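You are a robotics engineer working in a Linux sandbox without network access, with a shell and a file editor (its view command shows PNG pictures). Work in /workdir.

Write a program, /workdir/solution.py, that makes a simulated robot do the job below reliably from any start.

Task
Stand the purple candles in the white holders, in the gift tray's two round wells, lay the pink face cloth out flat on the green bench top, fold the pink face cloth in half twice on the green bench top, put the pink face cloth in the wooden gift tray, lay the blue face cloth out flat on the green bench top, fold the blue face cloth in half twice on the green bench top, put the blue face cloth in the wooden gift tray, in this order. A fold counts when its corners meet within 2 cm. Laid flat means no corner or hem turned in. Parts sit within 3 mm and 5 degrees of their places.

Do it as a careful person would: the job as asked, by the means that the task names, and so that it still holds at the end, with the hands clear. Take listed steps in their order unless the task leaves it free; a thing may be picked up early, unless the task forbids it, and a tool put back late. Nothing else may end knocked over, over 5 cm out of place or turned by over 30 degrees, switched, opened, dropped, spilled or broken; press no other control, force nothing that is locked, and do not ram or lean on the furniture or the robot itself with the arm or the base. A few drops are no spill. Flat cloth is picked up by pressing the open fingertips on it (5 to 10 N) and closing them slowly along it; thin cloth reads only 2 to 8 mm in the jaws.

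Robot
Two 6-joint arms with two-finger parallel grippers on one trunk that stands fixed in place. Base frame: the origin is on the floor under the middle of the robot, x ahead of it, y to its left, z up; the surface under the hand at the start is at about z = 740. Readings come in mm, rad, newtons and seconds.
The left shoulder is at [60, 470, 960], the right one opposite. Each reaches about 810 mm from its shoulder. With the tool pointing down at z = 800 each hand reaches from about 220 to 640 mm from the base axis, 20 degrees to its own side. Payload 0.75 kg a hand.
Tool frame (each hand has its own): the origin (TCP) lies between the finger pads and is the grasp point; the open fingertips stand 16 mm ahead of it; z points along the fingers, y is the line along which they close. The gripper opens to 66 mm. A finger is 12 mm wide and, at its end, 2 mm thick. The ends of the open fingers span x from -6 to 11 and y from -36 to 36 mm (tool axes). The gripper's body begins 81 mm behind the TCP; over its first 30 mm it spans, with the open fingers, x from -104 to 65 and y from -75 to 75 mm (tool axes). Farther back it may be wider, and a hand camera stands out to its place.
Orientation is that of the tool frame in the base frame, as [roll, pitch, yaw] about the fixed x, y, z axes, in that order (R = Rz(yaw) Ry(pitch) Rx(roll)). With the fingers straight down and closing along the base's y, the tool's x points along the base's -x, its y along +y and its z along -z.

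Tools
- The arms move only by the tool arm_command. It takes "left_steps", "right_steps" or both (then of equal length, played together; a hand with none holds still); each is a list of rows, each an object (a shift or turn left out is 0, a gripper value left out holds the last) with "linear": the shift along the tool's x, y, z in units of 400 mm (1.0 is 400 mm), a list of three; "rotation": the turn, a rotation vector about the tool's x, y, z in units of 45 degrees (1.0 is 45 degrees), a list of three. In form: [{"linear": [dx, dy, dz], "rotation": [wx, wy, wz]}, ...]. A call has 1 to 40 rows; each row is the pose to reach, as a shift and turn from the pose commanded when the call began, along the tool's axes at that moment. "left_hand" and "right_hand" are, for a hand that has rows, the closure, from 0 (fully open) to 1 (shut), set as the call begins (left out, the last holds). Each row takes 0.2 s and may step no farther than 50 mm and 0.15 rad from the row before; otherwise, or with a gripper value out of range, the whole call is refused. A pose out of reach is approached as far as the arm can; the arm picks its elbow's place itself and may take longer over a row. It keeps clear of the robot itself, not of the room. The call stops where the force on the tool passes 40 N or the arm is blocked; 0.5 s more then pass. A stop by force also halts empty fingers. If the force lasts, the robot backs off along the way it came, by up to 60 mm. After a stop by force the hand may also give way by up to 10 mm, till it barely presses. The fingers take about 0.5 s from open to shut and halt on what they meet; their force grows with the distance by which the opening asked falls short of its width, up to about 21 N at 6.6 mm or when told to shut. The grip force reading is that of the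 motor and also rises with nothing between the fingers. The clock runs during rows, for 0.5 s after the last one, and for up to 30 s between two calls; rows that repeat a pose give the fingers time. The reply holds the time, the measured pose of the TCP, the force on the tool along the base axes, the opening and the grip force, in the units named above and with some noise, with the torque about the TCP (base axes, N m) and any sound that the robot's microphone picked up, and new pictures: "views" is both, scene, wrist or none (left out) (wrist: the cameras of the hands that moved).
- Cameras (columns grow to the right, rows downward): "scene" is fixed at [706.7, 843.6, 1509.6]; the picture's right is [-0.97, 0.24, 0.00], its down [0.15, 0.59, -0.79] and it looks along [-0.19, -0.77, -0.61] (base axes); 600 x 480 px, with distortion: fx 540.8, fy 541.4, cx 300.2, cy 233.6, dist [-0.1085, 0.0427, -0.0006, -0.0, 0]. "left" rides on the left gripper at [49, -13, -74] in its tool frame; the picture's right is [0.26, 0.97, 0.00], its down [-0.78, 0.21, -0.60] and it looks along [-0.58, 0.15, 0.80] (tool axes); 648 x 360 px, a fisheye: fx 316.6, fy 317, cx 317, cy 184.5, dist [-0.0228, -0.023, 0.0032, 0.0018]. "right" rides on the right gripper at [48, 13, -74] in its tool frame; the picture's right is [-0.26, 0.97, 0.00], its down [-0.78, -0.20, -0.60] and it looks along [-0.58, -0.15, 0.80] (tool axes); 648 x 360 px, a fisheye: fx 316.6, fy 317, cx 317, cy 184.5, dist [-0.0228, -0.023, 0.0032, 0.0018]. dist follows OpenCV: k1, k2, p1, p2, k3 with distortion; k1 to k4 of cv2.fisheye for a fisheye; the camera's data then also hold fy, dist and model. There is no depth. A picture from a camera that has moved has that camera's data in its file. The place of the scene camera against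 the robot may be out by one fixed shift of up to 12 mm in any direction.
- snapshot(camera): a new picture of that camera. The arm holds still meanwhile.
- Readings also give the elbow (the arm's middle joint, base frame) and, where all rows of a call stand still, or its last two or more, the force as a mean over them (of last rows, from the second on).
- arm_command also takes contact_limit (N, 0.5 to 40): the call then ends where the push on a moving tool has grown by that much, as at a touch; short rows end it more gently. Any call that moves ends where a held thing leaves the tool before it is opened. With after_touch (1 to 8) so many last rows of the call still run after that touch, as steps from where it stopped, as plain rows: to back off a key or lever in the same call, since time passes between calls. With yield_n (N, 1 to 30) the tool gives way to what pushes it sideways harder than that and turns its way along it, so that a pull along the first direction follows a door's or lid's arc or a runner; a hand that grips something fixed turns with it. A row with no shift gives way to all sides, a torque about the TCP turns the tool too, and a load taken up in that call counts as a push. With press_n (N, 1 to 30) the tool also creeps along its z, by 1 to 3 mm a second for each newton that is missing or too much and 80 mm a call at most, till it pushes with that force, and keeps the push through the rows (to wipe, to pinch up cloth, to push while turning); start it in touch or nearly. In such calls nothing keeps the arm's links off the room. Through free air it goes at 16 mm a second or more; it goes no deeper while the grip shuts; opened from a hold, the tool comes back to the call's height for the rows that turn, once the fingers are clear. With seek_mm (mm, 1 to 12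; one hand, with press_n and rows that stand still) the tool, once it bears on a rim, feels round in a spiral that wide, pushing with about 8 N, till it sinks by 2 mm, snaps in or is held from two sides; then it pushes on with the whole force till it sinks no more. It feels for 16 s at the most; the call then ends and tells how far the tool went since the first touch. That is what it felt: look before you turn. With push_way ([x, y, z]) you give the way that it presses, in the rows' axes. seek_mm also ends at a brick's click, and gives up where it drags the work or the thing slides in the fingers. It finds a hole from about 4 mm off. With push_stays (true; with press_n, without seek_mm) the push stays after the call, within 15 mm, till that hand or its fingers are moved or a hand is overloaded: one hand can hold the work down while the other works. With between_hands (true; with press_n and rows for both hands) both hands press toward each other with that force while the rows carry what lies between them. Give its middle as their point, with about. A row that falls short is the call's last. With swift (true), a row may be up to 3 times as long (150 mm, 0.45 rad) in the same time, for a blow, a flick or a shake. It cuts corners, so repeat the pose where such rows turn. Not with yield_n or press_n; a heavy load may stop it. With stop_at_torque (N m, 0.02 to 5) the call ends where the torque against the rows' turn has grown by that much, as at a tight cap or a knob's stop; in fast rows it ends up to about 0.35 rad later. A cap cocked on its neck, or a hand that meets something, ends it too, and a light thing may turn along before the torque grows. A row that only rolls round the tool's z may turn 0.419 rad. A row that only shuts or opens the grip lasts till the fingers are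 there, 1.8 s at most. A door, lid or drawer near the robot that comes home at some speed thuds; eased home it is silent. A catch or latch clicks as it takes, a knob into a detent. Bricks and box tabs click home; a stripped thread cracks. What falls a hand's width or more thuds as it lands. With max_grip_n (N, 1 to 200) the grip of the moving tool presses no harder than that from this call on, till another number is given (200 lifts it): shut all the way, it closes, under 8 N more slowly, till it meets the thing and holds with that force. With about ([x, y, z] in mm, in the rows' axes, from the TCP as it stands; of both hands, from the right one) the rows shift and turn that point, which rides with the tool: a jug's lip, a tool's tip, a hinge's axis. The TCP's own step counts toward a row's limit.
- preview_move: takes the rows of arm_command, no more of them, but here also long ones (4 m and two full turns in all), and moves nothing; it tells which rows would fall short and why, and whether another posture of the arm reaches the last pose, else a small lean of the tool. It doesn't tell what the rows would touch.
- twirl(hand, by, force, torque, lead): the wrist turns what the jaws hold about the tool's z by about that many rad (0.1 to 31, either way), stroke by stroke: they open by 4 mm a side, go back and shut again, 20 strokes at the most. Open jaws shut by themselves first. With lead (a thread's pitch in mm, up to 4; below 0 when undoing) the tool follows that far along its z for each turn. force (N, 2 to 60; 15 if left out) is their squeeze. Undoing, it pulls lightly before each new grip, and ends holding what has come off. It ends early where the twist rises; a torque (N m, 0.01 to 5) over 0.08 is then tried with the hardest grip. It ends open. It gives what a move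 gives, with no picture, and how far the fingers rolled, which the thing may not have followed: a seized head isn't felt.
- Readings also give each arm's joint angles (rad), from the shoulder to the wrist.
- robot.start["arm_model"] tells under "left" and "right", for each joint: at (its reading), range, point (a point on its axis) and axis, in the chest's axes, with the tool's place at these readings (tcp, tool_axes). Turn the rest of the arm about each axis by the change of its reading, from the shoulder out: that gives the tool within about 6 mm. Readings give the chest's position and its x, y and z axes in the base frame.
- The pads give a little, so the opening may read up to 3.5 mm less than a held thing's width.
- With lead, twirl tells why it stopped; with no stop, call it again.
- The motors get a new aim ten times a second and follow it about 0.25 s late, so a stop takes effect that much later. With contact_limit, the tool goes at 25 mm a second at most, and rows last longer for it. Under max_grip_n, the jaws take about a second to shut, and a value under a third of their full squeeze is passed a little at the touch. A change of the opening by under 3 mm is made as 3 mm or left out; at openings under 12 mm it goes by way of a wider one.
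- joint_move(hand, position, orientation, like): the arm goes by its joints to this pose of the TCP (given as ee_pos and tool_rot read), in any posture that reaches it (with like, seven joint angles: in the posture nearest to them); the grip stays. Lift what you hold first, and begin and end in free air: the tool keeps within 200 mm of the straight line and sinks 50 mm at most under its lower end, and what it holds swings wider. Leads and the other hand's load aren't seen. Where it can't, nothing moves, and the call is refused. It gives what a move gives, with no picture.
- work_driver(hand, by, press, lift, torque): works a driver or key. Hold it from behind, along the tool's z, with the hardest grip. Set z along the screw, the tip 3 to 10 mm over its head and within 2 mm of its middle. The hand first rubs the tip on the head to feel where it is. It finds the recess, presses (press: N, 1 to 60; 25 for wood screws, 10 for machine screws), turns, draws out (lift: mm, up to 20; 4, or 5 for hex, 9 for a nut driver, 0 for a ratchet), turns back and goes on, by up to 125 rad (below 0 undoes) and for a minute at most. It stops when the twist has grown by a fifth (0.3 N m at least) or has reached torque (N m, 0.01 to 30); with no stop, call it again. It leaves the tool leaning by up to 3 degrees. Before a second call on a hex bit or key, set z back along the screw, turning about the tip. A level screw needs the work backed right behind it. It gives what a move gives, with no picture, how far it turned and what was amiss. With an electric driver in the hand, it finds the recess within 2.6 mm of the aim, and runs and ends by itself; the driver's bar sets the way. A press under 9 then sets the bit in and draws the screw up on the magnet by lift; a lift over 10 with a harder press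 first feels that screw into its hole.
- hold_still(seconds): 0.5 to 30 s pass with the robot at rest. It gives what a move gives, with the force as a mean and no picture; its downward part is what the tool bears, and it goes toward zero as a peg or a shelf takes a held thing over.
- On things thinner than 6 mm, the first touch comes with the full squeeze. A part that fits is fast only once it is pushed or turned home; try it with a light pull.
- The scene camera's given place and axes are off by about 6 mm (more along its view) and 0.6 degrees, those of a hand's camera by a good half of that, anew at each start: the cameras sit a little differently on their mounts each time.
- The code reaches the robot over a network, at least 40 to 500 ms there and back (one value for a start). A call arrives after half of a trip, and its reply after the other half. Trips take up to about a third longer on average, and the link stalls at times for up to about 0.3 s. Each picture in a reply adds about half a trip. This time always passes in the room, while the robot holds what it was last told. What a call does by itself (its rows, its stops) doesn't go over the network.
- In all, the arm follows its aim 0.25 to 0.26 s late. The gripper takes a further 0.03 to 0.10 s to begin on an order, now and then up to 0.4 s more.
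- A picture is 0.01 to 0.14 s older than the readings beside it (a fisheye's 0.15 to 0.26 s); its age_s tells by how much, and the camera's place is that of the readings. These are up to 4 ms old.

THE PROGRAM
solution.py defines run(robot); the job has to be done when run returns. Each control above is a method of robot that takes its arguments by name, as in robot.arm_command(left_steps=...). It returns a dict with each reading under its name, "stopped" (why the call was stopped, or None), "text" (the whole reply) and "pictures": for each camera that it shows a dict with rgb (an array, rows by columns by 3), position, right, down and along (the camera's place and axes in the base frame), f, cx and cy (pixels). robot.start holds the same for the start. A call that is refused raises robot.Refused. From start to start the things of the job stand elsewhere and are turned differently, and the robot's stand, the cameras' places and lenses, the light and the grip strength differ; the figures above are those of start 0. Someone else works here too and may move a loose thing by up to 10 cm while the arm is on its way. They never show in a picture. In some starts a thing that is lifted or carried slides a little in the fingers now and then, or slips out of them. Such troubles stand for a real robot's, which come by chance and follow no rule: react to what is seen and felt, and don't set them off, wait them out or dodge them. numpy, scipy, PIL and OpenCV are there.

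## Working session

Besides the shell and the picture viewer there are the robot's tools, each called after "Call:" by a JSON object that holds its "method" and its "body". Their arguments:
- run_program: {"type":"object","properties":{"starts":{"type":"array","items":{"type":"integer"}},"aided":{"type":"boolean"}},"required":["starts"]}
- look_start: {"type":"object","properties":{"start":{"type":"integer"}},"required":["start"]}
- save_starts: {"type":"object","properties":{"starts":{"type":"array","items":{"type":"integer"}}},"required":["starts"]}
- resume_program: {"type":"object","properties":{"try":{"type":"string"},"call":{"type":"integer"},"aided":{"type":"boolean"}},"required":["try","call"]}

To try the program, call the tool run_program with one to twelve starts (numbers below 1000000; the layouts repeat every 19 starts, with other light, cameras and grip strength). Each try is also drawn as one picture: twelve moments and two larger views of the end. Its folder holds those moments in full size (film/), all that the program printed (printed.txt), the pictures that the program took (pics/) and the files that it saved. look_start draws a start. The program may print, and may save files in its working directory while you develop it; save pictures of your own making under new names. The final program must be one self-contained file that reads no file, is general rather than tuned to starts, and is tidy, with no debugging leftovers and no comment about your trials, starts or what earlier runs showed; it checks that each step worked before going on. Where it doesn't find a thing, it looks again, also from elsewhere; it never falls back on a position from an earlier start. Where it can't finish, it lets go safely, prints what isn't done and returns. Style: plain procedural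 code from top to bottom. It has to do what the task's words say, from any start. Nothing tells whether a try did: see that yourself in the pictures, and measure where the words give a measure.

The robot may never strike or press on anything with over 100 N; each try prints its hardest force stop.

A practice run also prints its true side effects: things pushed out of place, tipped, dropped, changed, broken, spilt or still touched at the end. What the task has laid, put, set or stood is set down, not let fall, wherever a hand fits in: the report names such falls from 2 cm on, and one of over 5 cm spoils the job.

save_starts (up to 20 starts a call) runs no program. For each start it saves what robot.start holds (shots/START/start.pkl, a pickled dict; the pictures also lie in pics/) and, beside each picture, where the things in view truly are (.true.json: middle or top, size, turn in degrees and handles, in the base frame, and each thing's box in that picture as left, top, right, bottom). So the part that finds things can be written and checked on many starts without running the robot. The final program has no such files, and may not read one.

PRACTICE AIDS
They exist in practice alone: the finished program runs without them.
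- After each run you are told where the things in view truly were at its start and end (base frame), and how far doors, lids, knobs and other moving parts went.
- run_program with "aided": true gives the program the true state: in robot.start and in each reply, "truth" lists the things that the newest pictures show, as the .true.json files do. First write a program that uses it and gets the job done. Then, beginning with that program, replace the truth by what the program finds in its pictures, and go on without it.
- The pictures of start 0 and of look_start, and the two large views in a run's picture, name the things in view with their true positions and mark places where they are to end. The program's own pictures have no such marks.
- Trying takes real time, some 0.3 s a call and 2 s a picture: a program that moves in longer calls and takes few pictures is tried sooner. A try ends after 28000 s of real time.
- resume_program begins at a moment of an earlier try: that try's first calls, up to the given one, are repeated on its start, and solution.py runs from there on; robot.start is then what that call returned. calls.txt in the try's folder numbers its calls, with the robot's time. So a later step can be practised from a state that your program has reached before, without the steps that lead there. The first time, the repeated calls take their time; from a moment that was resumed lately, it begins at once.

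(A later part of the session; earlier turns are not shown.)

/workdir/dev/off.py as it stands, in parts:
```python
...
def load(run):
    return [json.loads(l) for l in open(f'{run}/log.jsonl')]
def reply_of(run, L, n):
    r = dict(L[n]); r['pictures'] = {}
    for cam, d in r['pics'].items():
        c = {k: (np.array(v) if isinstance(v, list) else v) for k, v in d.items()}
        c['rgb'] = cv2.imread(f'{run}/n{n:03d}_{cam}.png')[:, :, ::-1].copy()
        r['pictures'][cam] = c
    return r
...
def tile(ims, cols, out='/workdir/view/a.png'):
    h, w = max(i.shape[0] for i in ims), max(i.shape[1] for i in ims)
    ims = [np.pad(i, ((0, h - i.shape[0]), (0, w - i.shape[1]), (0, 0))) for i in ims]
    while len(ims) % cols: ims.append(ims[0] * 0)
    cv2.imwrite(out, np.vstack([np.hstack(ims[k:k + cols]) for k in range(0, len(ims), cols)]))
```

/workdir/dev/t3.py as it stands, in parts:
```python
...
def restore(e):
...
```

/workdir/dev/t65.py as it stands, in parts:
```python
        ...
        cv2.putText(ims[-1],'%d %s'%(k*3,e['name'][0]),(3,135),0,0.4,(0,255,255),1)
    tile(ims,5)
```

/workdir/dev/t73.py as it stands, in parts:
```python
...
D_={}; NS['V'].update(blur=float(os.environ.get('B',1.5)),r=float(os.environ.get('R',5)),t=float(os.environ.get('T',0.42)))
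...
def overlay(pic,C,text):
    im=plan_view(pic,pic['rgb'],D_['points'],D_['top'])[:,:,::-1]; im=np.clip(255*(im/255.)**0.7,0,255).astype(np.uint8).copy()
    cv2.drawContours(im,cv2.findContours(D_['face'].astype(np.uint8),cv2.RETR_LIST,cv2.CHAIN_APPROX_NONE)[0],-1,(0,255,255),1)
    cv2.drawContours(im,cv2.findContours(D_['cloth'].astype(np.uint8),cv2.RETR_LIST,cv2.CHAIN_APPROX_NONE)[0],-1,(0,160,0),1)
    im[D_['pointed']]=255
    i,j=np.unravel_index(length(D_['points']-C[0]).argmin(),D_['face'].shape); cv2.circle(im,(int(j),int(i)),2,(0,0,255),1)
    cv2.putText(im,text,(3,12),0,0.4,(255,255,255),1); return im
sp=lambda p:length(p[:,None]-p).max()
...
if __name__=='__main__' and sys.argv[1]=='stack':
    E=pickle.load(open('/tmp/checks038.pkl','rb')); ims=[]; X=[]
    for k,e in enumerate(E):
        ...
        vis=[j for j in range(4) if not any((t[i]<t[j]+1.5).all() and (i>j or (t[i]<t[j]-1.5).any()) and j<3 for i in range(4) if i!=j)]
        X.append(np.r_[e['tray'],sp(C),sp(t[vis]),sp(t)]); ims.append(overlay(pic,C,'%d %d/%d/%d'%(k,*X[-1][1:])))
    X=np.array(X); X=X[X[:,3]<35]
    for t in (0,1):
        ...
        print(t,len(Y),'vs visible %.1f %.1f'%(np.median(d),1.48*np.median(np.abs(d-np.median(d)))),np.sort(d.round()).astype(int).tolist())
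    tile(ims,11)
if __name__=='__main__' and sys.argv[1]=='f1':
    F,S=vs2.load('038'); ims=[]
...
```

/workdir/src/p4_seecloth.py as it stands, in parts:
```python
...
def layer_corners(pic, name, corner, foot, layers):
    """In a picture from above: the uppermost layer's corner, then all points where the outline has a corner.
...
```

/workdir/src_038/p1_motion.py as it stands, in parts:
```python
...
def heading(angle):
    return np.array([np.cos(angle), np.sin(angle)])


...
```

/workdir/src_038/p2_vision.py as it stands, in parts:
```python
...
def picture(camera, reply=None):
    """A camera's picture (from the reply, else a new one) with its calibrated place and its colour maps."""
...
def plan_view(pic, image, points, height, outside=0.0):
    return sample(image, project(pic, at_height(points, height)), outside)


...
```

```bash
cd /workdir/dev; sed -i "s/^    tile(ims,11)\nif/XX/" t73.py; python3 - <<'E'
s=open('t73.py').read()
s=s.replace("X.append(np.r_[e['tray'],sp(C),sp(t[vis]),sp(t)]); ims.append(overlay(pic,C,'%d %d/%d/%d'%(k,*X[-1][1:])))","X.append(np.r_[e['tray'],sp(C),sp(t[vis]),sp(t)])\n        if abs(sp(C)-sp(t[vis])-2)>3: ims.append(cv2.resize(overlay(pic,C,'%d %d/%d/%d'%(k,*X[-1][1:])),None,fx=2,fy=2)); print(k,(t-t[3]).round().tolist(),(c[:,2]-740).tolist())")
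s=s.replace("    tile(ims,11)\nif","    tile(ims,5)\nif")
open('t73.py','w').write(s)
E
python3 t73.py stack
```

```text
2 [[6.0, -7.0], [9.0, -16.0], [-0.0, -4.0], [0.0, 0.0]] [8.0, 14.0, 23.0, 29.0]
12 [[-2.0, -7.0], [11.0, -10.0], [8.0, -11.0], [0.0, 0.0]] [8.0, 8.0, 15.0, 22.0]
36 [[3.0, -10.0], [0.0, -10.0], [-2.0, -7.0], [0.0, 0.0]] [3.0, 12.0, 16.0, 28.0]
58 [[3.0, 11.0], [14.0, 3.0], [8.0, -2.0], [0.0, 0.0]] [11.0, 13.0, 19.0, 23.0]
60 [[0.0, 0.0], [-1.0, 5.0], [5.0, 2.0], [0.0, 0.0]] [3.0, 13.0, 17.0, 29.0]
62 [[9.0, 2.0], [5.0, 0.0], [6.0, 1.0], [0.0, 0.0]] [8.0, 14.0, 20.0, 31.0]
64 [[11.0, -14.0], [14.0, -16.0], [4.0, -15.0], [0.0, 0.0]] [3.0, 9.0, 10.0, 24.0]
66 [[17.0, -15.0], [5.0, -13.0], [20.0, -17.0], [0.0, 0.0]] [8.0, 11.0, 13.0, 28.0]
72 [[8.0, -3.0], [2.0, 1.0], [1.0, -16.0], [0.0, 0.0]] [5.0, 9.0, 13.0, 21.0]
80 [[7.0, 1.0], [8.0, -14.0], [0.0, 6.0], [0.0, 0.0]] [3.0, 11.0, 11.0, 24.0]
84 [[1.0, -12.0], [-11.0, -7.0], [-1.0, -15.0], [0.0, 0.0]] [3.0, 10.0, 20.0, 22.0]
110 [[11.0, -17.0], [7.0, -14.0], [1.0, -15.0], [0.0, 0.0]] [3.0, 9.0, 14.0, 26.0]
114 [[8.0, -12.0], [3.0, -10.0], [-6.0, -6.0], [0.0, 0.0]] [3.0, 10.0, 15.0, 21.0]
116 [[14.0, -6.0], [11.0, -13.0], [-0.0, -11.0], [0.0, 0.0]] [8.0, 12.0, 18.0, 25.0]
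152 [[-15.0, 15.0], [-1.0, -5.0], [5.0, -16.0], [0.0, 0.0]] [8.0, 10.0, 12.0, 24.0]
0 39 vs visible 3.0 2.0 [-11, -4, -4, -3, 0, 1, 1, 1, 2, 2, 2, 2, 2, 2, 2, 2, 3, 3, 3, 3, 3, 3, 3, 3, 3, 4, 4, 4, 4, 4, 4, 5, 5, 5, 6, 10, 16, 18, 22]
1 37 vs visible 1.6 1.2 [-12, -6, -4, 0, 0, 0, 1, 1, 1, 1, 1, 1, 1, 1, 1, 1, 1, 2, 2, 2, 2, 2, 2, 2, 2, 2, 2, 3, 3, 3, 4, 4, 5, 5, 5, 5, 34]
```

View /workdir/view/a.png

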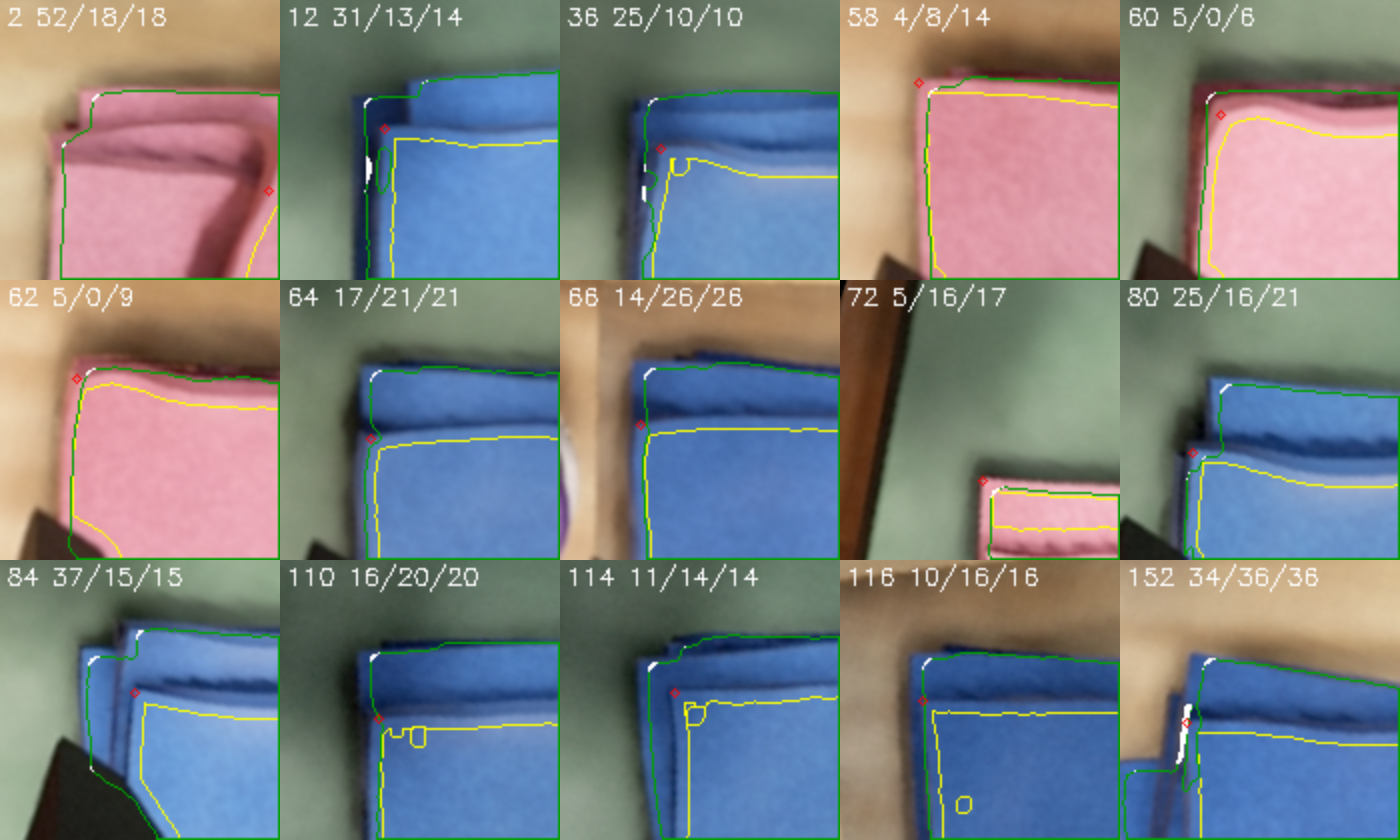

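```bash
cd /workdir/dev; cat > t74.py <<'E'
from t73 import *
E=pickle.load(open('/tmp/checks038.pkl','rb'))
for k,row,col in ((12,85,None),(36,95,None),(66,None,85),(116,None,70)):
    e=E[k]; restore(e['e']); pic=picture('right',reply_of(e['run'],{e['n']:e['e']},e['n']))
    f,l=heading(e['yaw']),heading(e['yaw']+np.pi/2)
    C=layer_corners(pic,e['name'],{'place':e['place'],'sides':[(l,f),(f,l)],'inset':20.0},5.0*e['tray'],4)
    P=D_['points'][row:row+1,28:66:2] if row else D_['points'][28:66:2,col][None]
    print(k)
    for nm in ('red','blue','hue'): print(nm,plan_view(pic,pic[nm],P,D_['top'])[0].round(2).tolist() if 0 else ' '.join('%5.2f'%v if nm!='hue' else '%5.0f'%v for v in plan_view(pic,pic[nm],P,D_['top'])[0]))
    print('max',' '.join('%5.0f'%v for v in np.exp(plan_view(pic,pic['log'].max(2),P,D_['top'])[0])))
E
python3 t74.py
```

```text
12
red -0.20 -0.20 -0.20 -0.20 -0.22 -0.25 -0.27 -0.33 -0.27 -0.17 -0.21 -0.36 -0.48 -0.56 -0.59 -0.60 -0.59 -0.58 -0.58
blue -0.22 -0.23 -0.22 -0.13  0.10  0.36  0.51  0.66  0.66  0.53  0.49  0.55  0.57  0.60  0.61  0.61  0.59  0.58  0.58
hue  -132  -132  -133  -147   159   124   118   117   112   108   113   123   130   133   134   134   135   135   135
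max    84    79    74    66    55    53    45    35    31    35    54    92   134   154   155   157   163   169   172
36
red -0.19 -0.18 -0.15 -0.10 -0.08 -0.14 -0.24 -0.26 -0.32 -0.37 -0.37 -0.38 -0.39 -0.39 -0.40 -0.41 -0.42 -0.43 -0.44
blue -0.28 -0.26 -0.13  0.13  0.30  0.43  0.52  0.50  0.52  0.49  0.45  0.45  0.46  0.46  0.46  0.46  0.45  0.45  0.45
hue  -123  -124  -142   108   105   108   115   118   122   127   129   130   130   130   131   131   133   134   134
max    60    50    44    47    54    52    61    84    97   122   154   167   167   167   170   173   176   178   181
66
red  0.27  0.27  0.25  0.21  0.09 -0.27 -0.58 -0.50 -0.51 -0.58 -0.61 -0.61 -0.62 -0.63 -0.63 -0.63 -0.65 -0.65 -0.63
blue -0.36 -0.35 -0.31 -0.15  0.24  0.68  0.83  0.68  0.61  0.64  0.65  0.65  0.64  0.65  0.66  0.67  0.70  0.71  0.72
hue   -54   -53   -51   -33    64   110   125   126   130   133   133   133   134   134   133   133   133   132   131
max   105    90    79    68    53    57    65    91   129   150   155   155   154   150   145   137   126   114   100
116
red  0.31  0.29  0.28  0.27  0.25  0.24  0.24  0.21  0.01 -0.46 -0.53 -0.63 -0.65 -0.63 -0.64 -0.65 -0.66 -0.67 -0.71
blue -0.41 -0.39 -0.38 -0.37 -0.38 -0.37 -0.35 -0.23  0.26  0.66  0.64  0.67  0.67  0.67  0.66  0.68  0.71  0.74  0.76
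hue   -53   -53   -53   -55   -57   -57   -55   -48    65   125   130   133   134   134   134   134   133   132   133
max   120   118   114   106    97    87    79    67    41    69   116   123   124   125   120   112   103    94    87
```

```bash
cd /workdir && wc -l src/*.py dev/x5.py dev/wrap.py && cat build.sh && cat src/p0_head.py src/p1_motion.py
```

```text
   56 src/p0_head.py
  238 src/p1_motion.py
  368 src/p2_vision.py
  338 src/p3_parts.py
  156 src/p4_seecloth.py
  428 src/p5_cloth.py
   95 dev/x5.py
   93 dev/wrap.py
 1772 total
#!/bin/bash
# usage: build.sh experiment.py [run call]   (dev build with logging)
cd /workdir; cat src/p*.py $1 dev/wrap.py > solution.py
if [ -n "$2" ]; then python3 - "$2" "$3" >> solution.py <<'PY'
import sys, json, pickle
run, n = 'runs/' + sys.argv[1], int(sys.argv[2])
L = [json.loads(l) for l in open(run + '/log.jsonl')]
e = [x for x in L[:n + 1] if 'rig' in x][-1]
s = int(run.split('start')[1].split('_')[0])
model = e['rig']['left'].get('model') and {h: e['rig'][h]['model'] for h in ('left', 'right')} or pickle.load(open(f'shots/{s % 19}/start.pkl', 'rb'))['arm_model']
print('STATE = ' + repr({'rig': e['rig'], 'world': e['world'], 'model': model}))
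PY
fi
python3 -m py_compile solution.py && date
"""Pack the gift tray: stand the candles in their holders in the wells, then flatten, fold and pack both face cloths.

Lengths are in mm and angles in rad. A pose is [x, y, z, yaw, lean_x, lean_y]: the TCP, the turn about the vertical
(0: the fingers close along y and the camera looks along x) and the lean of the fingers away from straight down.
"""
import itertools

import cv2
import numpy as np
from scipy.ndimage import maximum_filter1d
from scipy.optimize import least_squares
from scipy.spatial.transform import Rotation

HANDS = ('left', 'right')
SIDE = {'left': 1.0, 'right': -1.0}
TABLE = 740.0
UP = np.array([0.0, 0.0, 1.0])
FINGERTIP = np.array([3.0, 0.0, 16.0])   # middle between the fingertips, tool frame
OPEN = 66.0
WRIST_TO_TCP = 200.0
PLAY = np.array([3.3, 11.5, 0.0, 8.0, 3.0, 3.5, 3.0]) / 1000   # how far a joint's aim must lead it against friction
ARM_DOUBT = np.array([0.016, 0.008, 0.001, 0.01, 0.05, 0.03, 0.05, 5.0, 3.0, 1.5])   # how far joints and shoulder may be off
FOLDED_ARM = np.array([0.3, 0.25, 0.0, 1.9, 0.0, 1.0, 0.0])   # joint angles at which the TCP's place is read truest
ARM, REACH = 605.0, 585.0                # shoulder to wrist: stretched out, and with a reserve
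LOWEST_UPPER_ARM = 0.19
STAND_FRONT = 170.0
HULL = np.array([[x, y * sign, z] for sign in (-1, 1) for x, y, z in   # outermost points of a hand, tool frame
                 [(85, 25, -85), (80, 25, -115), (-104, 25, -90), (0, 75, -85), (35, 35, -200), (-35, 35, -200)]], float)

BENCH_HALF = np.array([350.0, 425.0])
TRAY_HALF = np.array([200.0, 90.0])      # tray frame: x from the wells' end to the far end, z from the bench top
TRAY_WALL, TRAY_HEIGHT, TRAY_FLOOR = 7.0, 34.0, 5.0
BLOCK_END, BLOCK_HEIGHT = -130.0, 24.0
WELLS, WELL_RADIUS = np.array([[-165.2, -41.6], [-165.2, 41.6]]), 25.3
PARTS = {'holder': {'radius': 24.3, 'height': 48.0, 'grip': 25.0},
         'candle': {'radius': 19.3, 'height': 62.0, 'grip': 21.0}}
HOLDER_BORE, HOLDER_FLOOR = 20.3, 5.0

CLOTH, LAYER = 257.0, 5.5                # a face cloth's side and thickness
THIN = 3.6                               # a single layer reads less than this in the jaws
SPOTS = {'pink': 106.0, 'blue': -40.0}   # where along the tray each cloth is to lie
FAR_LOOK, NEAR_LOOK = (115.0, 0.0, 40), (45.0, 15.0, 16)   # distance back, distance past the place, how far to search
MOVES = 20                               # the most moves spent on one cloth

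BENCH_GREEN = np.array([-0.21, 0.0, -0.21])   # logarithms of its red, green and blue, against its green
HUES = {'pink': (-14, 30, 0.10), 'purple': (38, 85, 0.20), 'blue': (105, 165, 0.16),
        'green': (180, 255, 0.13), 'wood': (-85, -38, 0.12)}

rig = {}      # the robot and, for each hand, its readings and its calibration
world = {}    # what has been found on the bench


class GiveUp(Exception):
    """A step could not be finished."""


# ---------------------------------------------------------------- geometry

def turn(vector):
    return Rotation.from_rotvec(vector).as_matrix()


def rotation_vector(matrix):
    return Rotation.from_matrix(matrix).as_rotvec()


def heading(angle):
    return np.array([np.cos(angle), np.sin(angle)])


def bearing(vector):
    return np.arctan2(vector[1], vector[0])


def wrap(angle):
    return (angle + np.pi) % (2 * np.pi) - np.pi


def length(vector):
    return np.linalg.norm(vector, axis=-1)


def unit(vector):
    return vector / (np.linalg.norm(vector, axis=-1, keepdims=True) + 1e-9)


def turned(vector, angle):
    return turn(UP * angle)[:2, :2] @ vector


def leaning(lean):
    return turn([lean[1], -lean[0], 0.0])


def tool_axes(pose):
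    return leaning(pose[4:]) @ turn(UP * pose[3]) @ np.diag([-1.0, 1.0, -1.0])


def yaw_and_lean(axes):
    lean = unit(axes[:2, 2]) * np.arccos(np.clip(-axes[2, 2], -1.0, 1.0))
    return bearing(-(leaning(-lean) @ axes)[:, 0]), lean


def wrist_offset(hand, pose):
    return pose[:3] - WRIST_TO_TCP * tool_axes(pose)[:, 2] - rig[hand]['shoulder']


def in_reach(hand, pose):
    wrist = wrist_offset(hand, pose)
    upper_arm = np.arcsin(wrist[2] / length(wrist)) + np.arccos(min(1.0, length(wrist) / ARM))
    return length(wrist) <= REACH and upper_arm >= LOWEST_UPPER_ARM


def arm_bearing(hand, xy):
    return bearing(xy[:2] - rig[hand]['shoulder'][:2])


def pose_at(hand, tip, yaw, lean=(0.0, 0.0)):
    """The pose with the fingertips at tip; the yaw is taken within the wrist's range."""
    middle = arm_bearing(hand, np.asarray(tip, float))
    pose = np.r_[tip, middle + wrap(yaw - middle), lean]
    pose[:3] -= tool_axes(pose) @ FINGERTIP
    return pose


def rolled_pose(hand, tip, yaw, lean, roll):
    """A pose that leans forward about the closing line, and is then rolled (a lean vector) as a whole."""
    return pose_at(hand, tip, *yaw_and_lean(leaning(roll) @ tool_axes(np.r_[tip, yaw, lean * heading(yaw)])))


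def reaching(hand, tip, yaw, lean=(0.0, 0.0)):
    """The pose at this lean, or leaning as much farther away from the shoulder as the reach needs."""
    outward = heading(arm_bearing(hand, np.asarray(tip, float)))
    for angle in np.arange(0.0, 1.2, 0.035):
        pose = pose_at(hand, tip, yaw, lean + angle * outward)
        if in_reach(hand, pose):
            break
    return pose


def tip_of(pose):
    return pose[:3] + tool_axes(pose) @ FINGERTIP


def shifted(pose, shift):
    return pose + np.r_[shift, 0.0, 0.0, 0.0]


def backed(pose, distance):
    return shifted(pose, -distance * tool_axes(pose)[:, 2])


# ---------------------------------------------------------------- readings and moves

def jacobian(hand, angles):
    """The TCP's shift and turn for a turn of each joint."""
    model = rig[hand]['model']
    points, axes = np.array([*model['point'], model['tcp']], float), np.array(model['axis'], float)
    for joint, change in enumerate(angles - model['at']):
        rotation = turn(axes[joint] * change)
        points[joint:] = points[joint] + (points[joint:] - points[joint]) @ rotation.T
        axes[joint:] = axes[joint:] @ rotation.T
    return np.vstack([np.cross(axes, points[-1] - points[:-1]).T, axes.T])


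def misreading(hand, angles):
    """The shift and turn from the pose that is read at these joint angles to the true one."""
    return np.hstack([jacobian(hand, angles), np.eye(6, 3)]) @ rig[hand]['offsets'] + rig[hand]['nudge']


def update_pose(hand):
    """Turn a hand's readings into its true pose."""
    arm = rig[hand]
    error, middle = misreading(hand, arm['angles']), arm_bearing(hand, arm['read_at'])
    arm['axes'] = turn(error[3:]) @ arm['read_axes']
    yaw, lean = yaw_and_lean(arm['axes'])
    arm['pose'] = np.r_[arm['read_at'] + error[:3], middle + wrap(yaw - middle), lean]


def take_readings(reply):
    for hand in HANDS:
        if hand + '_ee_pos' in reply:
            arm = rig[hand]
            arm['read_at'] = np.array(reply[hand + '_ee_pos'], float)
            arm['read_axes'] = Rotation.from_euler('xyz', reply[hand + '_tool_rot']).as_matrix()
            arm['angles'], arm['width'] = np.array(reply[hand + '_joint angles']), reply[hand + '_width']
            update_pose(hand)
    return reply


def set_up(robot):
    rig.clear()
    world.clear()
    rig.update(robot=robot, scene_shift=np.zeros(3), scene_turn=np.eye(3), cast={})
    for hand in HANDS:
        model = robot.start['arm_model'][hand]
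        rig[hand] = {'model': model, 'shoulder': np.add(robot.start['chest position'], model['point'][1]),
                     'offsets': np.zeros(10), 'nudge': np.zeros(6), 'mount': np.zeros(3), 'lead': np.zeros(7)}
    take_readings(robot.hold_still(seconds=0.5))
    for hand in HANDS:
        rig[hand]['sent_axes'] = rig[hand]['read_axes']


def rows_through(hand, poses):
    """The rows that take the hand through true poses, with the aims leading the joints the way they turn."""
    arm, rows = rig[hand], []
    angles, lead, wanted, sent = arm['angles'], arm['lead'], arm['lead'], arm['sent_axes']
    weight = np.array([1.0, 1.0, 1.0, 200.0, 200.0, 200.0])
    for before, pose in zip([arm['pose']] + poses, poses):
        rates = jacobian(hand, angles)
        step = np.r_[pose[:3] - before[:3], rotation_vector(tool_axes(pose) @ tool_axes(before).T)]
        change = np.linalg.lstsq(rates * weight[:, None], step * weight, rcond=0.02)[0]
        angles, wanted = angles + change, np.clip(wanted + 8.0 * change, -PLAY, PLAY)
        lead = lead + np.clip(wanted - lead, -PLAY, PLAY)
        extra = rates @ (lead - arm['lead']) - misreading(hand, angles)
        axes = turn(extra[3:]) @ tool_axes(pose)
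        rows.append({'linear': (sent.T @ (pose[:3] + extra[:3] - arm['read_at']) / 400.0).tolist(),
                     'rotation': (rotation_vector(sent.T @ axes @ arm['read_axes'].T @ sent) / (np.pi / 4)).tolist()})
    arm['lead'] = lead
    return rows


def send(rows, grip, options):
    """One arm_command; grip is the opening, for all hands that have rows or by hand."""
    for hand in rows:
        options[hand + '_steps'] = rows[hand]
        opening = grip.get(hand) if isinstance(grip, dict) else grip
        if opening is not None:
            options[hand + '_hand'] = float(np.clip(1.0 - opening / OPEN, 0.0, 1.0))
    reply = take_readings(rig['robot'].arm_command(**options))
    for hand in rows:
        arm = rig[hand]
        arm['sent_axes'] = arm['sent_axes'] @ turn(np.array(rows[hand][-1]['rotation']) * np.pi / 4)
        if 'measured' in (reply['stopped'] or '') or length(rotation_vector(arm['sent_axes'].T @ arm['read_axes'])) > 0.12:
            arm['sent_axes'], arm['lead'] = arm['read_axes'], np.zeros(7)
    return reply


def move(paths, speed=190.0, grip=None, rest=0, views=None, **options):
    """Move hands together through lists of poses of equal length; speed (mm/s) may be given for each leg."""
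    hands = list(paths)
    legs = np.array([[rig[hand]['pose']] + list(paths[hand]) for hand in hands]).transpose(1, 0, 2)
    speeds = np.broadcast_to(speed, len(legs) - 1)
    steps = []
    for start, end, leg_speed in zip(legs, legs[1:], speeds):
        swing = np.abs(end[:, 3] - start[:, 3]) + length(end[:, 4:] - start[:, 4:])
        count = int(np.ceil(max(length(end[:, :3] - start[:, :3]).max() / (0.2 * leg_speed), swing.max() / 0.12, 1)))
        steps += [start + (end - start) * k / count for k in range(1, count + 1)]
    steps += [steps[-1]] * max(rest, 2 - len(steps))
    for first in range(0, len(steps), 40):
        part = steps[first:first + 40]
        rows = {hand: rows_through(hand, [step[k] for step in part]) for k, hand in enumerate(hands)}
        last = {'views': views} if views and first + 40 >= len(steps) else {}
        reply = send(rows, grip, {**options, **last})
        if reply['stopped']:
            break
    return reply


def go(hand, *poses, **options):
    return move({hand: poses}, **options)


def stay(hands, rows=2, grip=None, **options):
    """Keep the commanded poses while the fingers move or the tool presses."""
    still = [{'linear': [0.0, 0.0, 0.0], 'rotation': [0.0, 0.0, 0.0]}] * rows
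    return send({hand: still for hand in hands}, grip, options)


def raised(hand, height):
    """The hand's present pose with the fingertips at least this high over the bench."""
    pose = rig[hand]['pose']
    tip = tip_of(pose)
    return pose if tip[2] >= TABLE + height else reaching(hand, at_height(tip[:2], height), pose[3], pose[4:])


def parking_pose(hand):
    """Turned in along the stand, where the arm hides nothing of the bench."""
    yaw = -1.25 * SIDE[hand]
    return pose_at(hand, at_height(rig[hand]['shoulder'][:2] + 200.0 * heading(yaw), 250.0), yaw)


def park(hands=HANDS, views=None):
    """Lift the hands and take them out of the scene camera's way."""
    def away():
        return [hand for hand in hands if length(rig[hand]['pose'][:3] - parking_pose(hand)[:3]) > 45.0]

    reply = move({hand: [raised(hand, 130.0), parking_pose(hand)] for hand in away() or hands[:1]}, views=views)
    for height in (130.0, 60.0):
        for hand in away():
            reply = go(hand, raised(hand, height), parking_pose(hand), views=views)
    return reply
```

```bash
cd /workdir && cat src/p2_vision.py
```

```text
# ---------------------------------------------------------------- pictures

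def picture(camera, reply=None):
    """A camera's picture (from the reply, else a new one) with its calibrated place and its colour maps."""
    if reply is None or camera not in (reply.get('pictures') or {}):
        reply = rig['robot'].snapshot(camera=camera)
    pic = dict(reply['pictures'][camera], camera=camera)
    pic['axes'] = np.array([pic['right'], pic['down'], pic['along']], float)
    pic['position'] = np.array(pic['position'], float)
    if camera == 'scene':
        pic['position'] += rig['scene_shift']
        pic['axes'] = pic['axes'] @ rig['scene_turn'].T
    else:
        arm = rig[camera]
        change = arm['axes'] @ arm['read_axes'].T
        pic['position'] = arm['pose'][:3] + change @ (pic['position'] - arm['read_at']) + arm['axes'] @ arm['mount']
        pic['axes'] = pic['axes'] @ change.T
    pic['log'] = np.log(cv2.GaussianBlur(np.asarray(pic['rgb'], np.float32), (0, 0), 0.8) + 8.0)
    pic['log'] -= rig['cast'].get(camera, 0.0)
    red, blue = pic['log'][..., 0] - pic['log'][..., 1], pic['log'][..., 2] - pic['log'][..., 1]
    pic.update(red=red, blue=blue, hue=np.degrees(np.arctan2(blue, red)), chroma=np.hypot(red, blue),
               greenness=-(red + blue) / 2)
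    dark = ((pic['log'].max(axis=2) < np.log(46.0)) & ((blue < 0.15) | (pic['chroma'] < 0.25))).astype(np.uint8)
    pic['dark'] = cv2.morphologyEx(dark, cv2.MORPH_OPEN, np.ones((7, 7), np.uint8)) > 0
    return pic


def colour(pic, name):
    low, high, chroma = HUES[name]
    in_hue = (pic['hue'] - low) % 360 < high - low
    return (in_hue & (pic['chroma'] > chroma) & (pic['log'].max(axis=2) > np.log(36.0))).astype(np.float32)


def balance_colours():
    """Take each camera's colour cast from how it shows the green bench top."""
    for camera in ('scene',) + HANDS:
        pic = picture(camera, rig['robot'].start)
        green = pic['log'][colour(pic, 'green') > 0]
        if len(green) > 5000:
            rig['cast'][camera] = (np.median(green - green[:, 1:2], axis=0) - BENCH_GREEN).astype(np.float32)


def project(pic, points):
    x, y, z = np.moveaxis((points - pic['position']) @ pic['axes'].T, -1, 0)
    k = pic['dist']
    if pic['model'] == 'fisheye':
        radius = np.hypot(x, y) + 1e-9
        angle = np.arctan2(radius, z)
        scale = angle * np.polyval([k[3], k[2], k[1], k[0], 1.0], np.minimum(angle, 1.3) ** 2) / radius
        u, v = x * scale, y * scale
    else:
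        x, y = x / np.maximum(z, 1.0), y / np.maximum(z, 1.0)
        square = x * x + y * y
        scale = np.polyval([k[4], k[1], k[0], 1.0], square)
        u = x * scale + 2 * k[2] * x * y + k[3] * (square + 2 * x * x)
        v = y * scale + 2 * k[3] * x * y + k[2] * (square + 2 * y * y)
    return np.stack([pic['cx'] + pic['f'] * u, pic['cy'] + pic['fy'] * v], axis=-1)


def sample(image, pixels, outside=0.0):
    pixels = pixels.astype(np.float32)
    return cv2.remap(np.asarray(image, np.float32), pixels[..., 0], pixels[..., 1], cv2.INTER_LINEAR,
                     borderValue=outside)


def grid(low, high, step):
    """Points of a plan of the bench: the first index runs along x, the second along y."""
    return np.stack(np.meshgrid(np.arange(low[0], high[0], step), np.arange(low[1], high[1], step), indexing='ij'), -1)


def at_height(xy, height):
    xy = np.asarray(xy, float)
    return np.concatenate([xy, np.full(xy.shape[:-1] + (1,), TABLE + height)], axis=-1)


def plan_view(pic, image, points, height, outside=0.0):
    return sample(image, project(pic, at_height(points, height)), outside)


def biggest_patch(mask):
    count, labels, stats, _ = cv2.connectedComponentsWithStats(mask.astype(np.uint8))
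    return labels == 1 + np.argmax(stats[1:, cv2.CC_STAT_AREA]) if count > 1 else np.zeros(mask.shape, bool)


# ---------------------------------------------------------------- fitting models to edges

def line_edges(start, end, count):
    points = np.linspace(start, end, 2 * count + 1)[1::2]
    return np.stack([points, points + unit(np.subtract(end, start))], axis=1)


def circle_edges(middle, radius, count, arc=(0.0, 2 * np.pi)):
    angles = np.linspace(*arc, count, endpoint=False)[:, None] + [0.0, 0.03]
    return np.add(middle, radius * np.stack([np.cos(angles), np.sin(angles), 0 * angles], axis=-1))


def displaced(points, motion, pivot):
    return pivot + (points - pivot) @ turn(motion[:3]).T + motion[3:]


def fit_edges(pic, edges, pivot, spread, widths, motion=np.zeros(6), hidden=None):
    """The rigid motion (turn about pivot, shift) that lays a model's edges on the picture's, and how many then fit."""
    blind = cv2.dilate((pic['dark'] if hidden is None else pic['dark'] | hidden).astype(np.uint8), np.ones((7, 7)))
    index = np.arange(len(edges))
    for width in widths:
        pixels = project(pic, displaced(edges, motion, pivot))
        normals = unit(pixels[:, 1] - pixels[:, 0])[:, ::-1] * [-1.0, 1.0]
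        offsets = np.arange(-width - 1.0, width + 1.1, 0.5)
        across = pixels[:, :1] + normals[:, None] * offsets[:, None]
        profile, offsets = np.exp(sample(pic['log'], across)), offsets[2:-2]
        profile /= profile.mean(axis=(1, 2), keepdims=True)
        unseen = sample(blind, across, 1.0)[:, 2:-2] > 0
        contrast = length(profile[:, 4:] - profile[:, :-4]) * ~unseen
        best = np.clip((contrast * np.exp(-0.5 * (offsets / width) ** 2)).argmax(axis=1), 1, len(offsets) - 2)
        before, peak, after = (contrast[index, best + k] for k in (-1, 0, 1))
        found = (peak > 0.1) & (peak >= np.maximum(before, after)) & ~unseen[:, len(offsets) // 2]
        offset = offsets[best] + 0.25 * (before - after) / np.minimum(before - 2 * peak + after, -1e-6)
        targets, normals = (pixels[:, 0] + normals * offset[:, None])[found], normals[found]

        def misses(trial):
            gaps = ((project(pic, displaced(edges[found, 0], trial, pivot)) - targets) * normals).sum(axis=1)
            return np.r_[np.sign(gaps) * np.sqrt(2 * np.log1p((gaps / 0.7) ** 2)) * 0.5, trial / spread]

        result = least_squares(misses, motion, x_scale=spread, max_nfev=20)
        motion = result.x
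    return motion, int((np.abs(result.fun[:-6]) < 0.6).sum())


# ---------------------------------------------------------------- the tray, the bench and the hands' calibration

def from_tray(points):
    """Tray frame to base frame."""
    x, y, yaw = world['tray']
    return np.asarray(points, float) @ turn(UP * yaw).T + [x, y, TABLE]


def to_tray(points):
    x, y, yaw = world['tray']
    return (np.asarray(points, float) - [x, y, TABLE]) @ turn(UP * yaw)


def tray_outline(pic):
    """Samples of the tray's outline as this camera sees it, and the outward directions there (tray frame)."""
    eye = to_tray(pic['position'])
    edges, outward = [], []
    for axis, sign in itertools.product((0, 1), (-1, 1)):
        out = np.eye(3)[axis] * sign
        along = np.eye(3)[1 - axis] * TRAY_HALF[1 - axis]
        top = BLOCK_HEIGHT if (axis, sign) == (0, -1) else TRAY_HEIGHT
        middle = out * TRAY_HALF[axis] + UP * (0.0 if eye @ out > TRAY_HALF[axis] else top)
        edges.append(line_edges(middle - along, middle + along, 30 if axis else 18))
        outward += [out] * len(edges[-1])
    return np.concatenate(edges), np.array(outward)


def tray_edges(pic):
    (x, y), wall, top, block = TRAY_HALF, TRAY_WALL, TRAY_HEIGHT, BLOCK_HEIGHT
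    edges = [tray_outline(pic)[0], line_edges([x - wall, wall - y, top], [x - wall, y - wall, top], 12),
             line_edges([BLOCK_END, wall - y, block], [BLOCK_END, y - wall, block], 14)]
    for sign in (-1, 1):
        edges.append(line_edges([-x, sign * (y - wall), top], [x - wall, sign * (y - wall), top], 30))
        if sign * to_tray(pic['position'])[1] > y:
            edges.append(line_edges([-x, sign * y, top], [x, sign * y, top], 30))
    for well, filled in zip(WELLS, world['filled']):
        if not filled:
            edges.append(circle_edges(np.r_[well, block], WELL_RADIUS, 36))
    return from_tray(np.concatenate(edges))


def align_tray(pic, pivot, spread, hidden=None):
    """The motion of the tray's model that fits the picture: first by its colour against the bench, then by edges."""
    outline, outward = tray_outline(pic)
    woodness = (colour(pic, 'wood') - colour(pic, 'green')) * (1.0 if hidden is None else ~hidden)
    random = np.random.default_rng(0)
    motion, scatter, fits = np.zeros(6), spread * 1.3, []
    for margin in (20.0, 16.0, 12.0, 9.0, 7.0, 5.0, 4.0, 3.0, 3.0, 2.0, 2.0, 2.0):
        probes = from_tray(np.array([outline[:, 0] - outward * margin, outline[:, 0] + outward * margin]))
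        trials = motion + random.normal(size=(400, 6)) * scatter
        pixels = project(pic, pivot + np.einsum('tij,spj->tspi', turn(trials[:, :3]), probes - pivot) + trials[:, None, None, 3:])
        smooth = cv2.GaussianBlur(woodness, (0, 0), 0.4 * margin)
        scores = (sample(smooth, pixels[:, 0]) - sample(smooth, pixels[:, 1])).sum(axis=1)
        best = trials[np.argsort(0.5 * ((trials / spread) ** 2).sum(axis=1) - scores)[:25]]
        motion, scatter = best.mean(axis=0), 0.4 * scatter + 0.6 * best.std(axis=0)
    for start in [motion, np.zeros(6), *best[:3]]:
        fits.append(fit_edges(pic, tray_edges(pic), pivot, spread, (5, 3, 2, 2), start, hidden))
    return max(fits, key=lambda fit: fit[1])


def find_bench(pic):
    """Find the green top in a scene picture and level the camera by its edges; False if it doesn't show."""
    points = grid((100.0, -900.0), (1200.0, 900.0), 3.0)
    green = (plan_view(pic, colour(pic, 'green'), points, 0.0) > 0.5).astype(np.uint8)
    green = biggest_patch(cv2.morphologyEx(green, cv2.MORPH_OPEN, np.ones((3, 3))))
    if green.sum() < 15000:
        return False
    middle = at_height(np.percentile(points[green], [0.1, 99.9], axis=0).mean(axis=0), 0.0)
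    corners = middle + np.array([[-1, -1, 0], [1, -1, 0], [1, 1, 0], [-1, 1, 0]]) * np.r_[BENCH_HALF, 0.0]
    edges = np.concatenate([line_edges(corners[k - 1], corners[k], 50) for k in range(4)])
    mask = dict(pic, log=cv2.GaussianBlur(colour(pic, 'green'), (0, 0), 1.0)[..., None] * np.ones(3), dark=pic['dark'] & False)
    motion, count = fit_edges(mask, edges, middle, np.array([0.012, 0.012, 0.03, 30.0, 30.0, 20.0]), (20, 12, 7, 4, 3))
    dbg('bench', count, np.degrees(motion[:3]), motion[3:])
    if count < 60:
        return False
    levelling = turn(-motion[:3] * [1, 1, 0])
    rig['scene_turn'] = levelling @ rig['scene_turn']
    offset = pic['position'] - middle - motion[3:]
    rig['scene_shift'] = rig['scene_shift'] + UP * (TABLE + (levelling @ offset)[2] - pic['position'][2])
    world['bench'] = (pic['position'] - levelling @ offset)[:2] + [-BENCH_HALF, BENCH_HALF]
    return True


def find_tray(pic):
    """Find the tray in a scene picture; False if it doesn't show."""
    points = grid(*world['bench'], 3.0)
    wood = cv2.blur(plan_view(pic, colour(pic, 'wood'), points, TRAY_HEIGHT / 2), (5, 5)) > 0.3
    wood = biggest_patch(cv2.morphologyEx(wood.astype(np.uint8), cv2.MORPH_OPEN, np.ones((21, 21))))
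    known, guesses, fits = world.get('tray'), [], []
    if wood.sum() > 2000:
        middle, sides, angle = cv2.minAreaRect(points[wood].astype(np.float32))
        yaw = np.radians(angle) + (np.pi / 2 if sides[1] > sides[0] else 0.0)
        guesses = [np.r_[middle, wrap(yaw + end)] for end in (0.0, np.pi)]
    if known is not None:
        guesses = [known] + [guess for guess in guesses if np.cos(guess[2] - known[2]) > 0.0]
    for guess in guesses:
        world['tray'] = guess
        motion, count = align_tray(pic, at_height(guess[:2], 0.0), np.array([0.003, 0.003, 0.03, 8.0, 8.0, 0.5]))
        fits.append((count, guess + motion[[3, 4, 2]]))
    count, found = max(fits, key=lambda fit: fit[0], default=(0, None))
    world['tray'] = found if count > 90 else known
    dbg('tray', [f[0] for f in fits], found)
    return count > 90


def on_bench(xy, margin):
    low, high = world['bench']
    return np.all((xy > low + margin) & (xy < high - margin), axis=-1)


def calibrate_mount(hand, pic):
    """Correct the camera's place on the hand by where the tips of the open fingers show."""
    arm, step = rig[hand], 0.25
    outline = grid((-10.0, -8.0), (16.1, 12.1), step)
    x, y = outline[..., 0], outline[..., 1]
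    finger = ((y > 0) & (x < 8.0 - 0.33 * y) & (y > -0.45 * (2.0 + x))).astype(np.float32)
    tips = []
    for sign in (-1, 1):
        window = (grid((-18.0, -16.0), (24.1, 20.1), step) + [0.0, OPEN / 2]) * [1, sign]
        points = np.concatenate([window, np.full(window.shape[:2] + (1,), FINGERTIP[2])], axis=-1)
        seen = sample(pic['log'].max(axis=2) < np.log(62.0), project(pic, arm['pose'][:3] + points @ arm['axes'].T))
        _, quality, _, (column, row) = cv2.minMaxLoc(cv2.matchTemplate(seen, finger, cv2.TM_CCOEFF_NORMED))
        if quality < 0.8:
            return False
        tips.append([row * step - 8.0, sign * (OPEN / 2 + column * step - 8.0), FINGERTIP[2]])
    eye = arm['axes'].T @ (pic['position'] - arm['pose'][:3])
    scale = OPEN / (tips[1][1] - tips[0][1])
    arm['mount'] = arm['mount'] + UP * FINGERTIP[2] - (np.mean(tips, axis=0) - eye) * scale - eye
    return True


def nudge_hand(hand, motion):
    """Take a motion of the tray's model about the TCP as an error of the hand's pose where it now is."""
    rig[hand]['nudge'] = rig[hand]['nudge'] - np.r_[turn(-motion[:3]) @ motion[3:], motion[:3]]
    update_pose(hand)


def forget_nudges():
    for hand in HANDS:
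        rig[hand]['nudge'] = np.zeros(6)
        update_pose(hand)


def sightlines(hand, reply):
    """A hand's readings with its camera's lines of sight to the tray's edges (tool frame)."""
    arm, pic = rig[hand], picture(hand, reply)
    points = tray_edges(pic)[::4, 0]
    points = points[sample(np.ones(pic['dark'].shape), project(pic, points)[None])[0] > 0.5]
    return dict(arm, hand=hand, points=points, rays=unit(points - pic['position']) @ arm['axes'],
                eye=(pic['position'] - arm['pose'][:3]) @ arm['axes'])


def calibrate_arms(views):
    """Find the offsets of both arms and the shift of the scene camera with which all views of the tray agree."""
    doubts = np.r_[ARM_DOUBT, ARM_DOUBT, 10.0, 10.0, 0.01]

    def misses(values):
        rig['left']['offsets'], rig['right']['offsets'] = values[:10], values[10:20]
        gaps = [values / doubts] + [misreading(hand, FOLDED_ARM)[:3] / 2.0 for hand in HANDS]
        for view in views:
            error = misreading(view['hand'], view['angles'])
            axes = turn(error[3:]) @ view['read_axes']
            to_points = view['points'] + values[20:] - (view['read_at'] + error[:3] + axes @ view['eye'])
            gaps.append(np.cross(to_points, view['rays'] @ axes.T).ravel() * np.sqrt(8.0 / len(to_points)))
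        return np.concatenate(gaps)

    forget_nudges()
    values = least_squares(misses, np.zeros(len(doubts)), x_scale=doubts).x
    dbg('calibrated', np.degrees(values[:7]), values[7:10], np.degrees(values[10:17]), values[17:], 'cost %.1f' % (misses(values) ** 2).sum())
    for hand, offsets in zip(HANDS, values[:20].reshape(2, 10)):
        rig[hand]['offsets'] = offsets
        update_pose(hand)
    rig['scene_shift'] = rig['scene_shift'] + values[20:]
    world['tray'], world['bench'] = world['tray'] + values[20:] * [1, 1, 0], world['bench'] + values[20:22]


# ---------------------------------------------------------------- holders and candles

def ring_mean(image, inner, outer, step):
    reach = int(np.ceil(outer / step))
    radius = length(grid((-reach, -reach), (reach + 1, reach + 1), 1.0)) * step
    kernel = ((radius >= inner) & (radius <= outer)).astype(np.float32)
    return cv2.filter2D(image, -1, kernel / kernel.sum())


def part_scores(pic, kind, points, step, foot=0.0):
    """For each point of a plan, how much the picture looks like an upright part standing there (0 to 1)."""
    radius, height = PARTS[kind]['radius'], PARTS[kind]['height']
    if kind == 'candle':
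        top, middle, low = (plan_view(pic, colour(pic, 'purple'), points, foot + height * k) for k in (1.0, 0.65, 0.3))
        body = np.minimum.reduce([ring_mean(view, 0.0, radius - 2.0, step) for view in (top, middle, low)])
        return body - 0.4 * ring_mean(top, radius + 1.0, radius + 6.0, step)
    grey = ((pic['greenness'] < 0.12) & (pic['chroma'] < 0.33) & ~pic['dark']).astype(np.float32)
    grey, light = (plan_view(pic, image, points, foot + height) for image in (grey, pic['log'].min(axis=2)))
    rim = ring_mean(light, HOLDER_BORE + 0.5, radius - 0.5, step)
    contrast = np.minimum(rim - ring_mean(light, 13.0, HOLDER_BORE - 2.0, step),
                          rim - ring_mean(light, radius + 2.0, radius + 7.0, step))
    return ring_mean(grey, 0.0, radius, step) * np.tanh(np.maximum(contrast, 0.0) / 0.3)


def find_parts(pic, kind, low, high, step=2.0):
    """Places of up to two upright parts that stand on the bench within a rectangle, the clearest first."""
    points = grid(np.subtract(low, 35.0), np.add(high, 35.0), step)
    in_tray = np.all(np.abs(to_tray(at_height(points, 0.0))[..., :2]) < TRAY_HALF + 8.0, axis=-1)
    inside = np.all((points >= low) & (points <= high), axis=-1) & on_bench(points, -15.0) & ~in_tray
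    scores, places = part_scores(pic, kind, points, step) * inside, []
    while len(places) < 2 and scores.max() > 0.4:
        places.append(points.reshape(-1, 2)[scores.argmax()])
        dbg('quiet', kind, places[-1], scores.max())
        scores = scores * (length(points - places[-1]) > 36.0)
    return places


def part_edges(kind, top, axis, eye):
    """The edges of a part, seen from eye, whose top face has its middle at top."""
    radius, height = PARTS[kind]['radius'], PARTS[kind]['height']
    frame = turn(np.cross(UP, axis))
    view = frame.T @ (eye - top)
    facing, half = bearing(view), np.arccos(min(1.0, radius / length(view[:2])))
    if kind == 'holder':
        edges = [circle_edges(-0.5 * UP, radius - 0.2, 48), circle_edges(-0.7 * UP, HOLDER_BORE, 48)]
    else:
        edges = [circle_edges(0.0 * UP, radius - 1.4, 24, (facing - 1.1, facing + 1.1)),
                 circle_edges(-1.2 * UP, radius, 40, (facing + 1.5, facing + 2 * np.pi - 1.5))]
    if half > 0.5:
        edges.append(circle_edges((2.5 - height) * UP, radius - 0.5, 16, (facing - 0.8 * half, facing + 0.8 * half)))
        for sign in (-1, 1):
            side = np.r_[radius * heading(facing + sign * half), 0.0]
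            edges.append(line_edges(side - 8.0 * UP, side + (6.0 - height) * UP, 8))
    return top + np.concatenate(edges) @ frame.T


def fit_part(pic, kind, top, axis, spread):
    """Refine the middle of a part's top face and its axis; also gives how many edge points fit."""
    for widths in ((10, 6, 4), (3, 2, 2)):
        motion, count = fit_edges(pic, part_edges(kind, top, axis, pic['position']), top, spread, widths)
        top, axis = top + motion[3:], turn(motion[:3]) @ axis
    return top, axis, count
```

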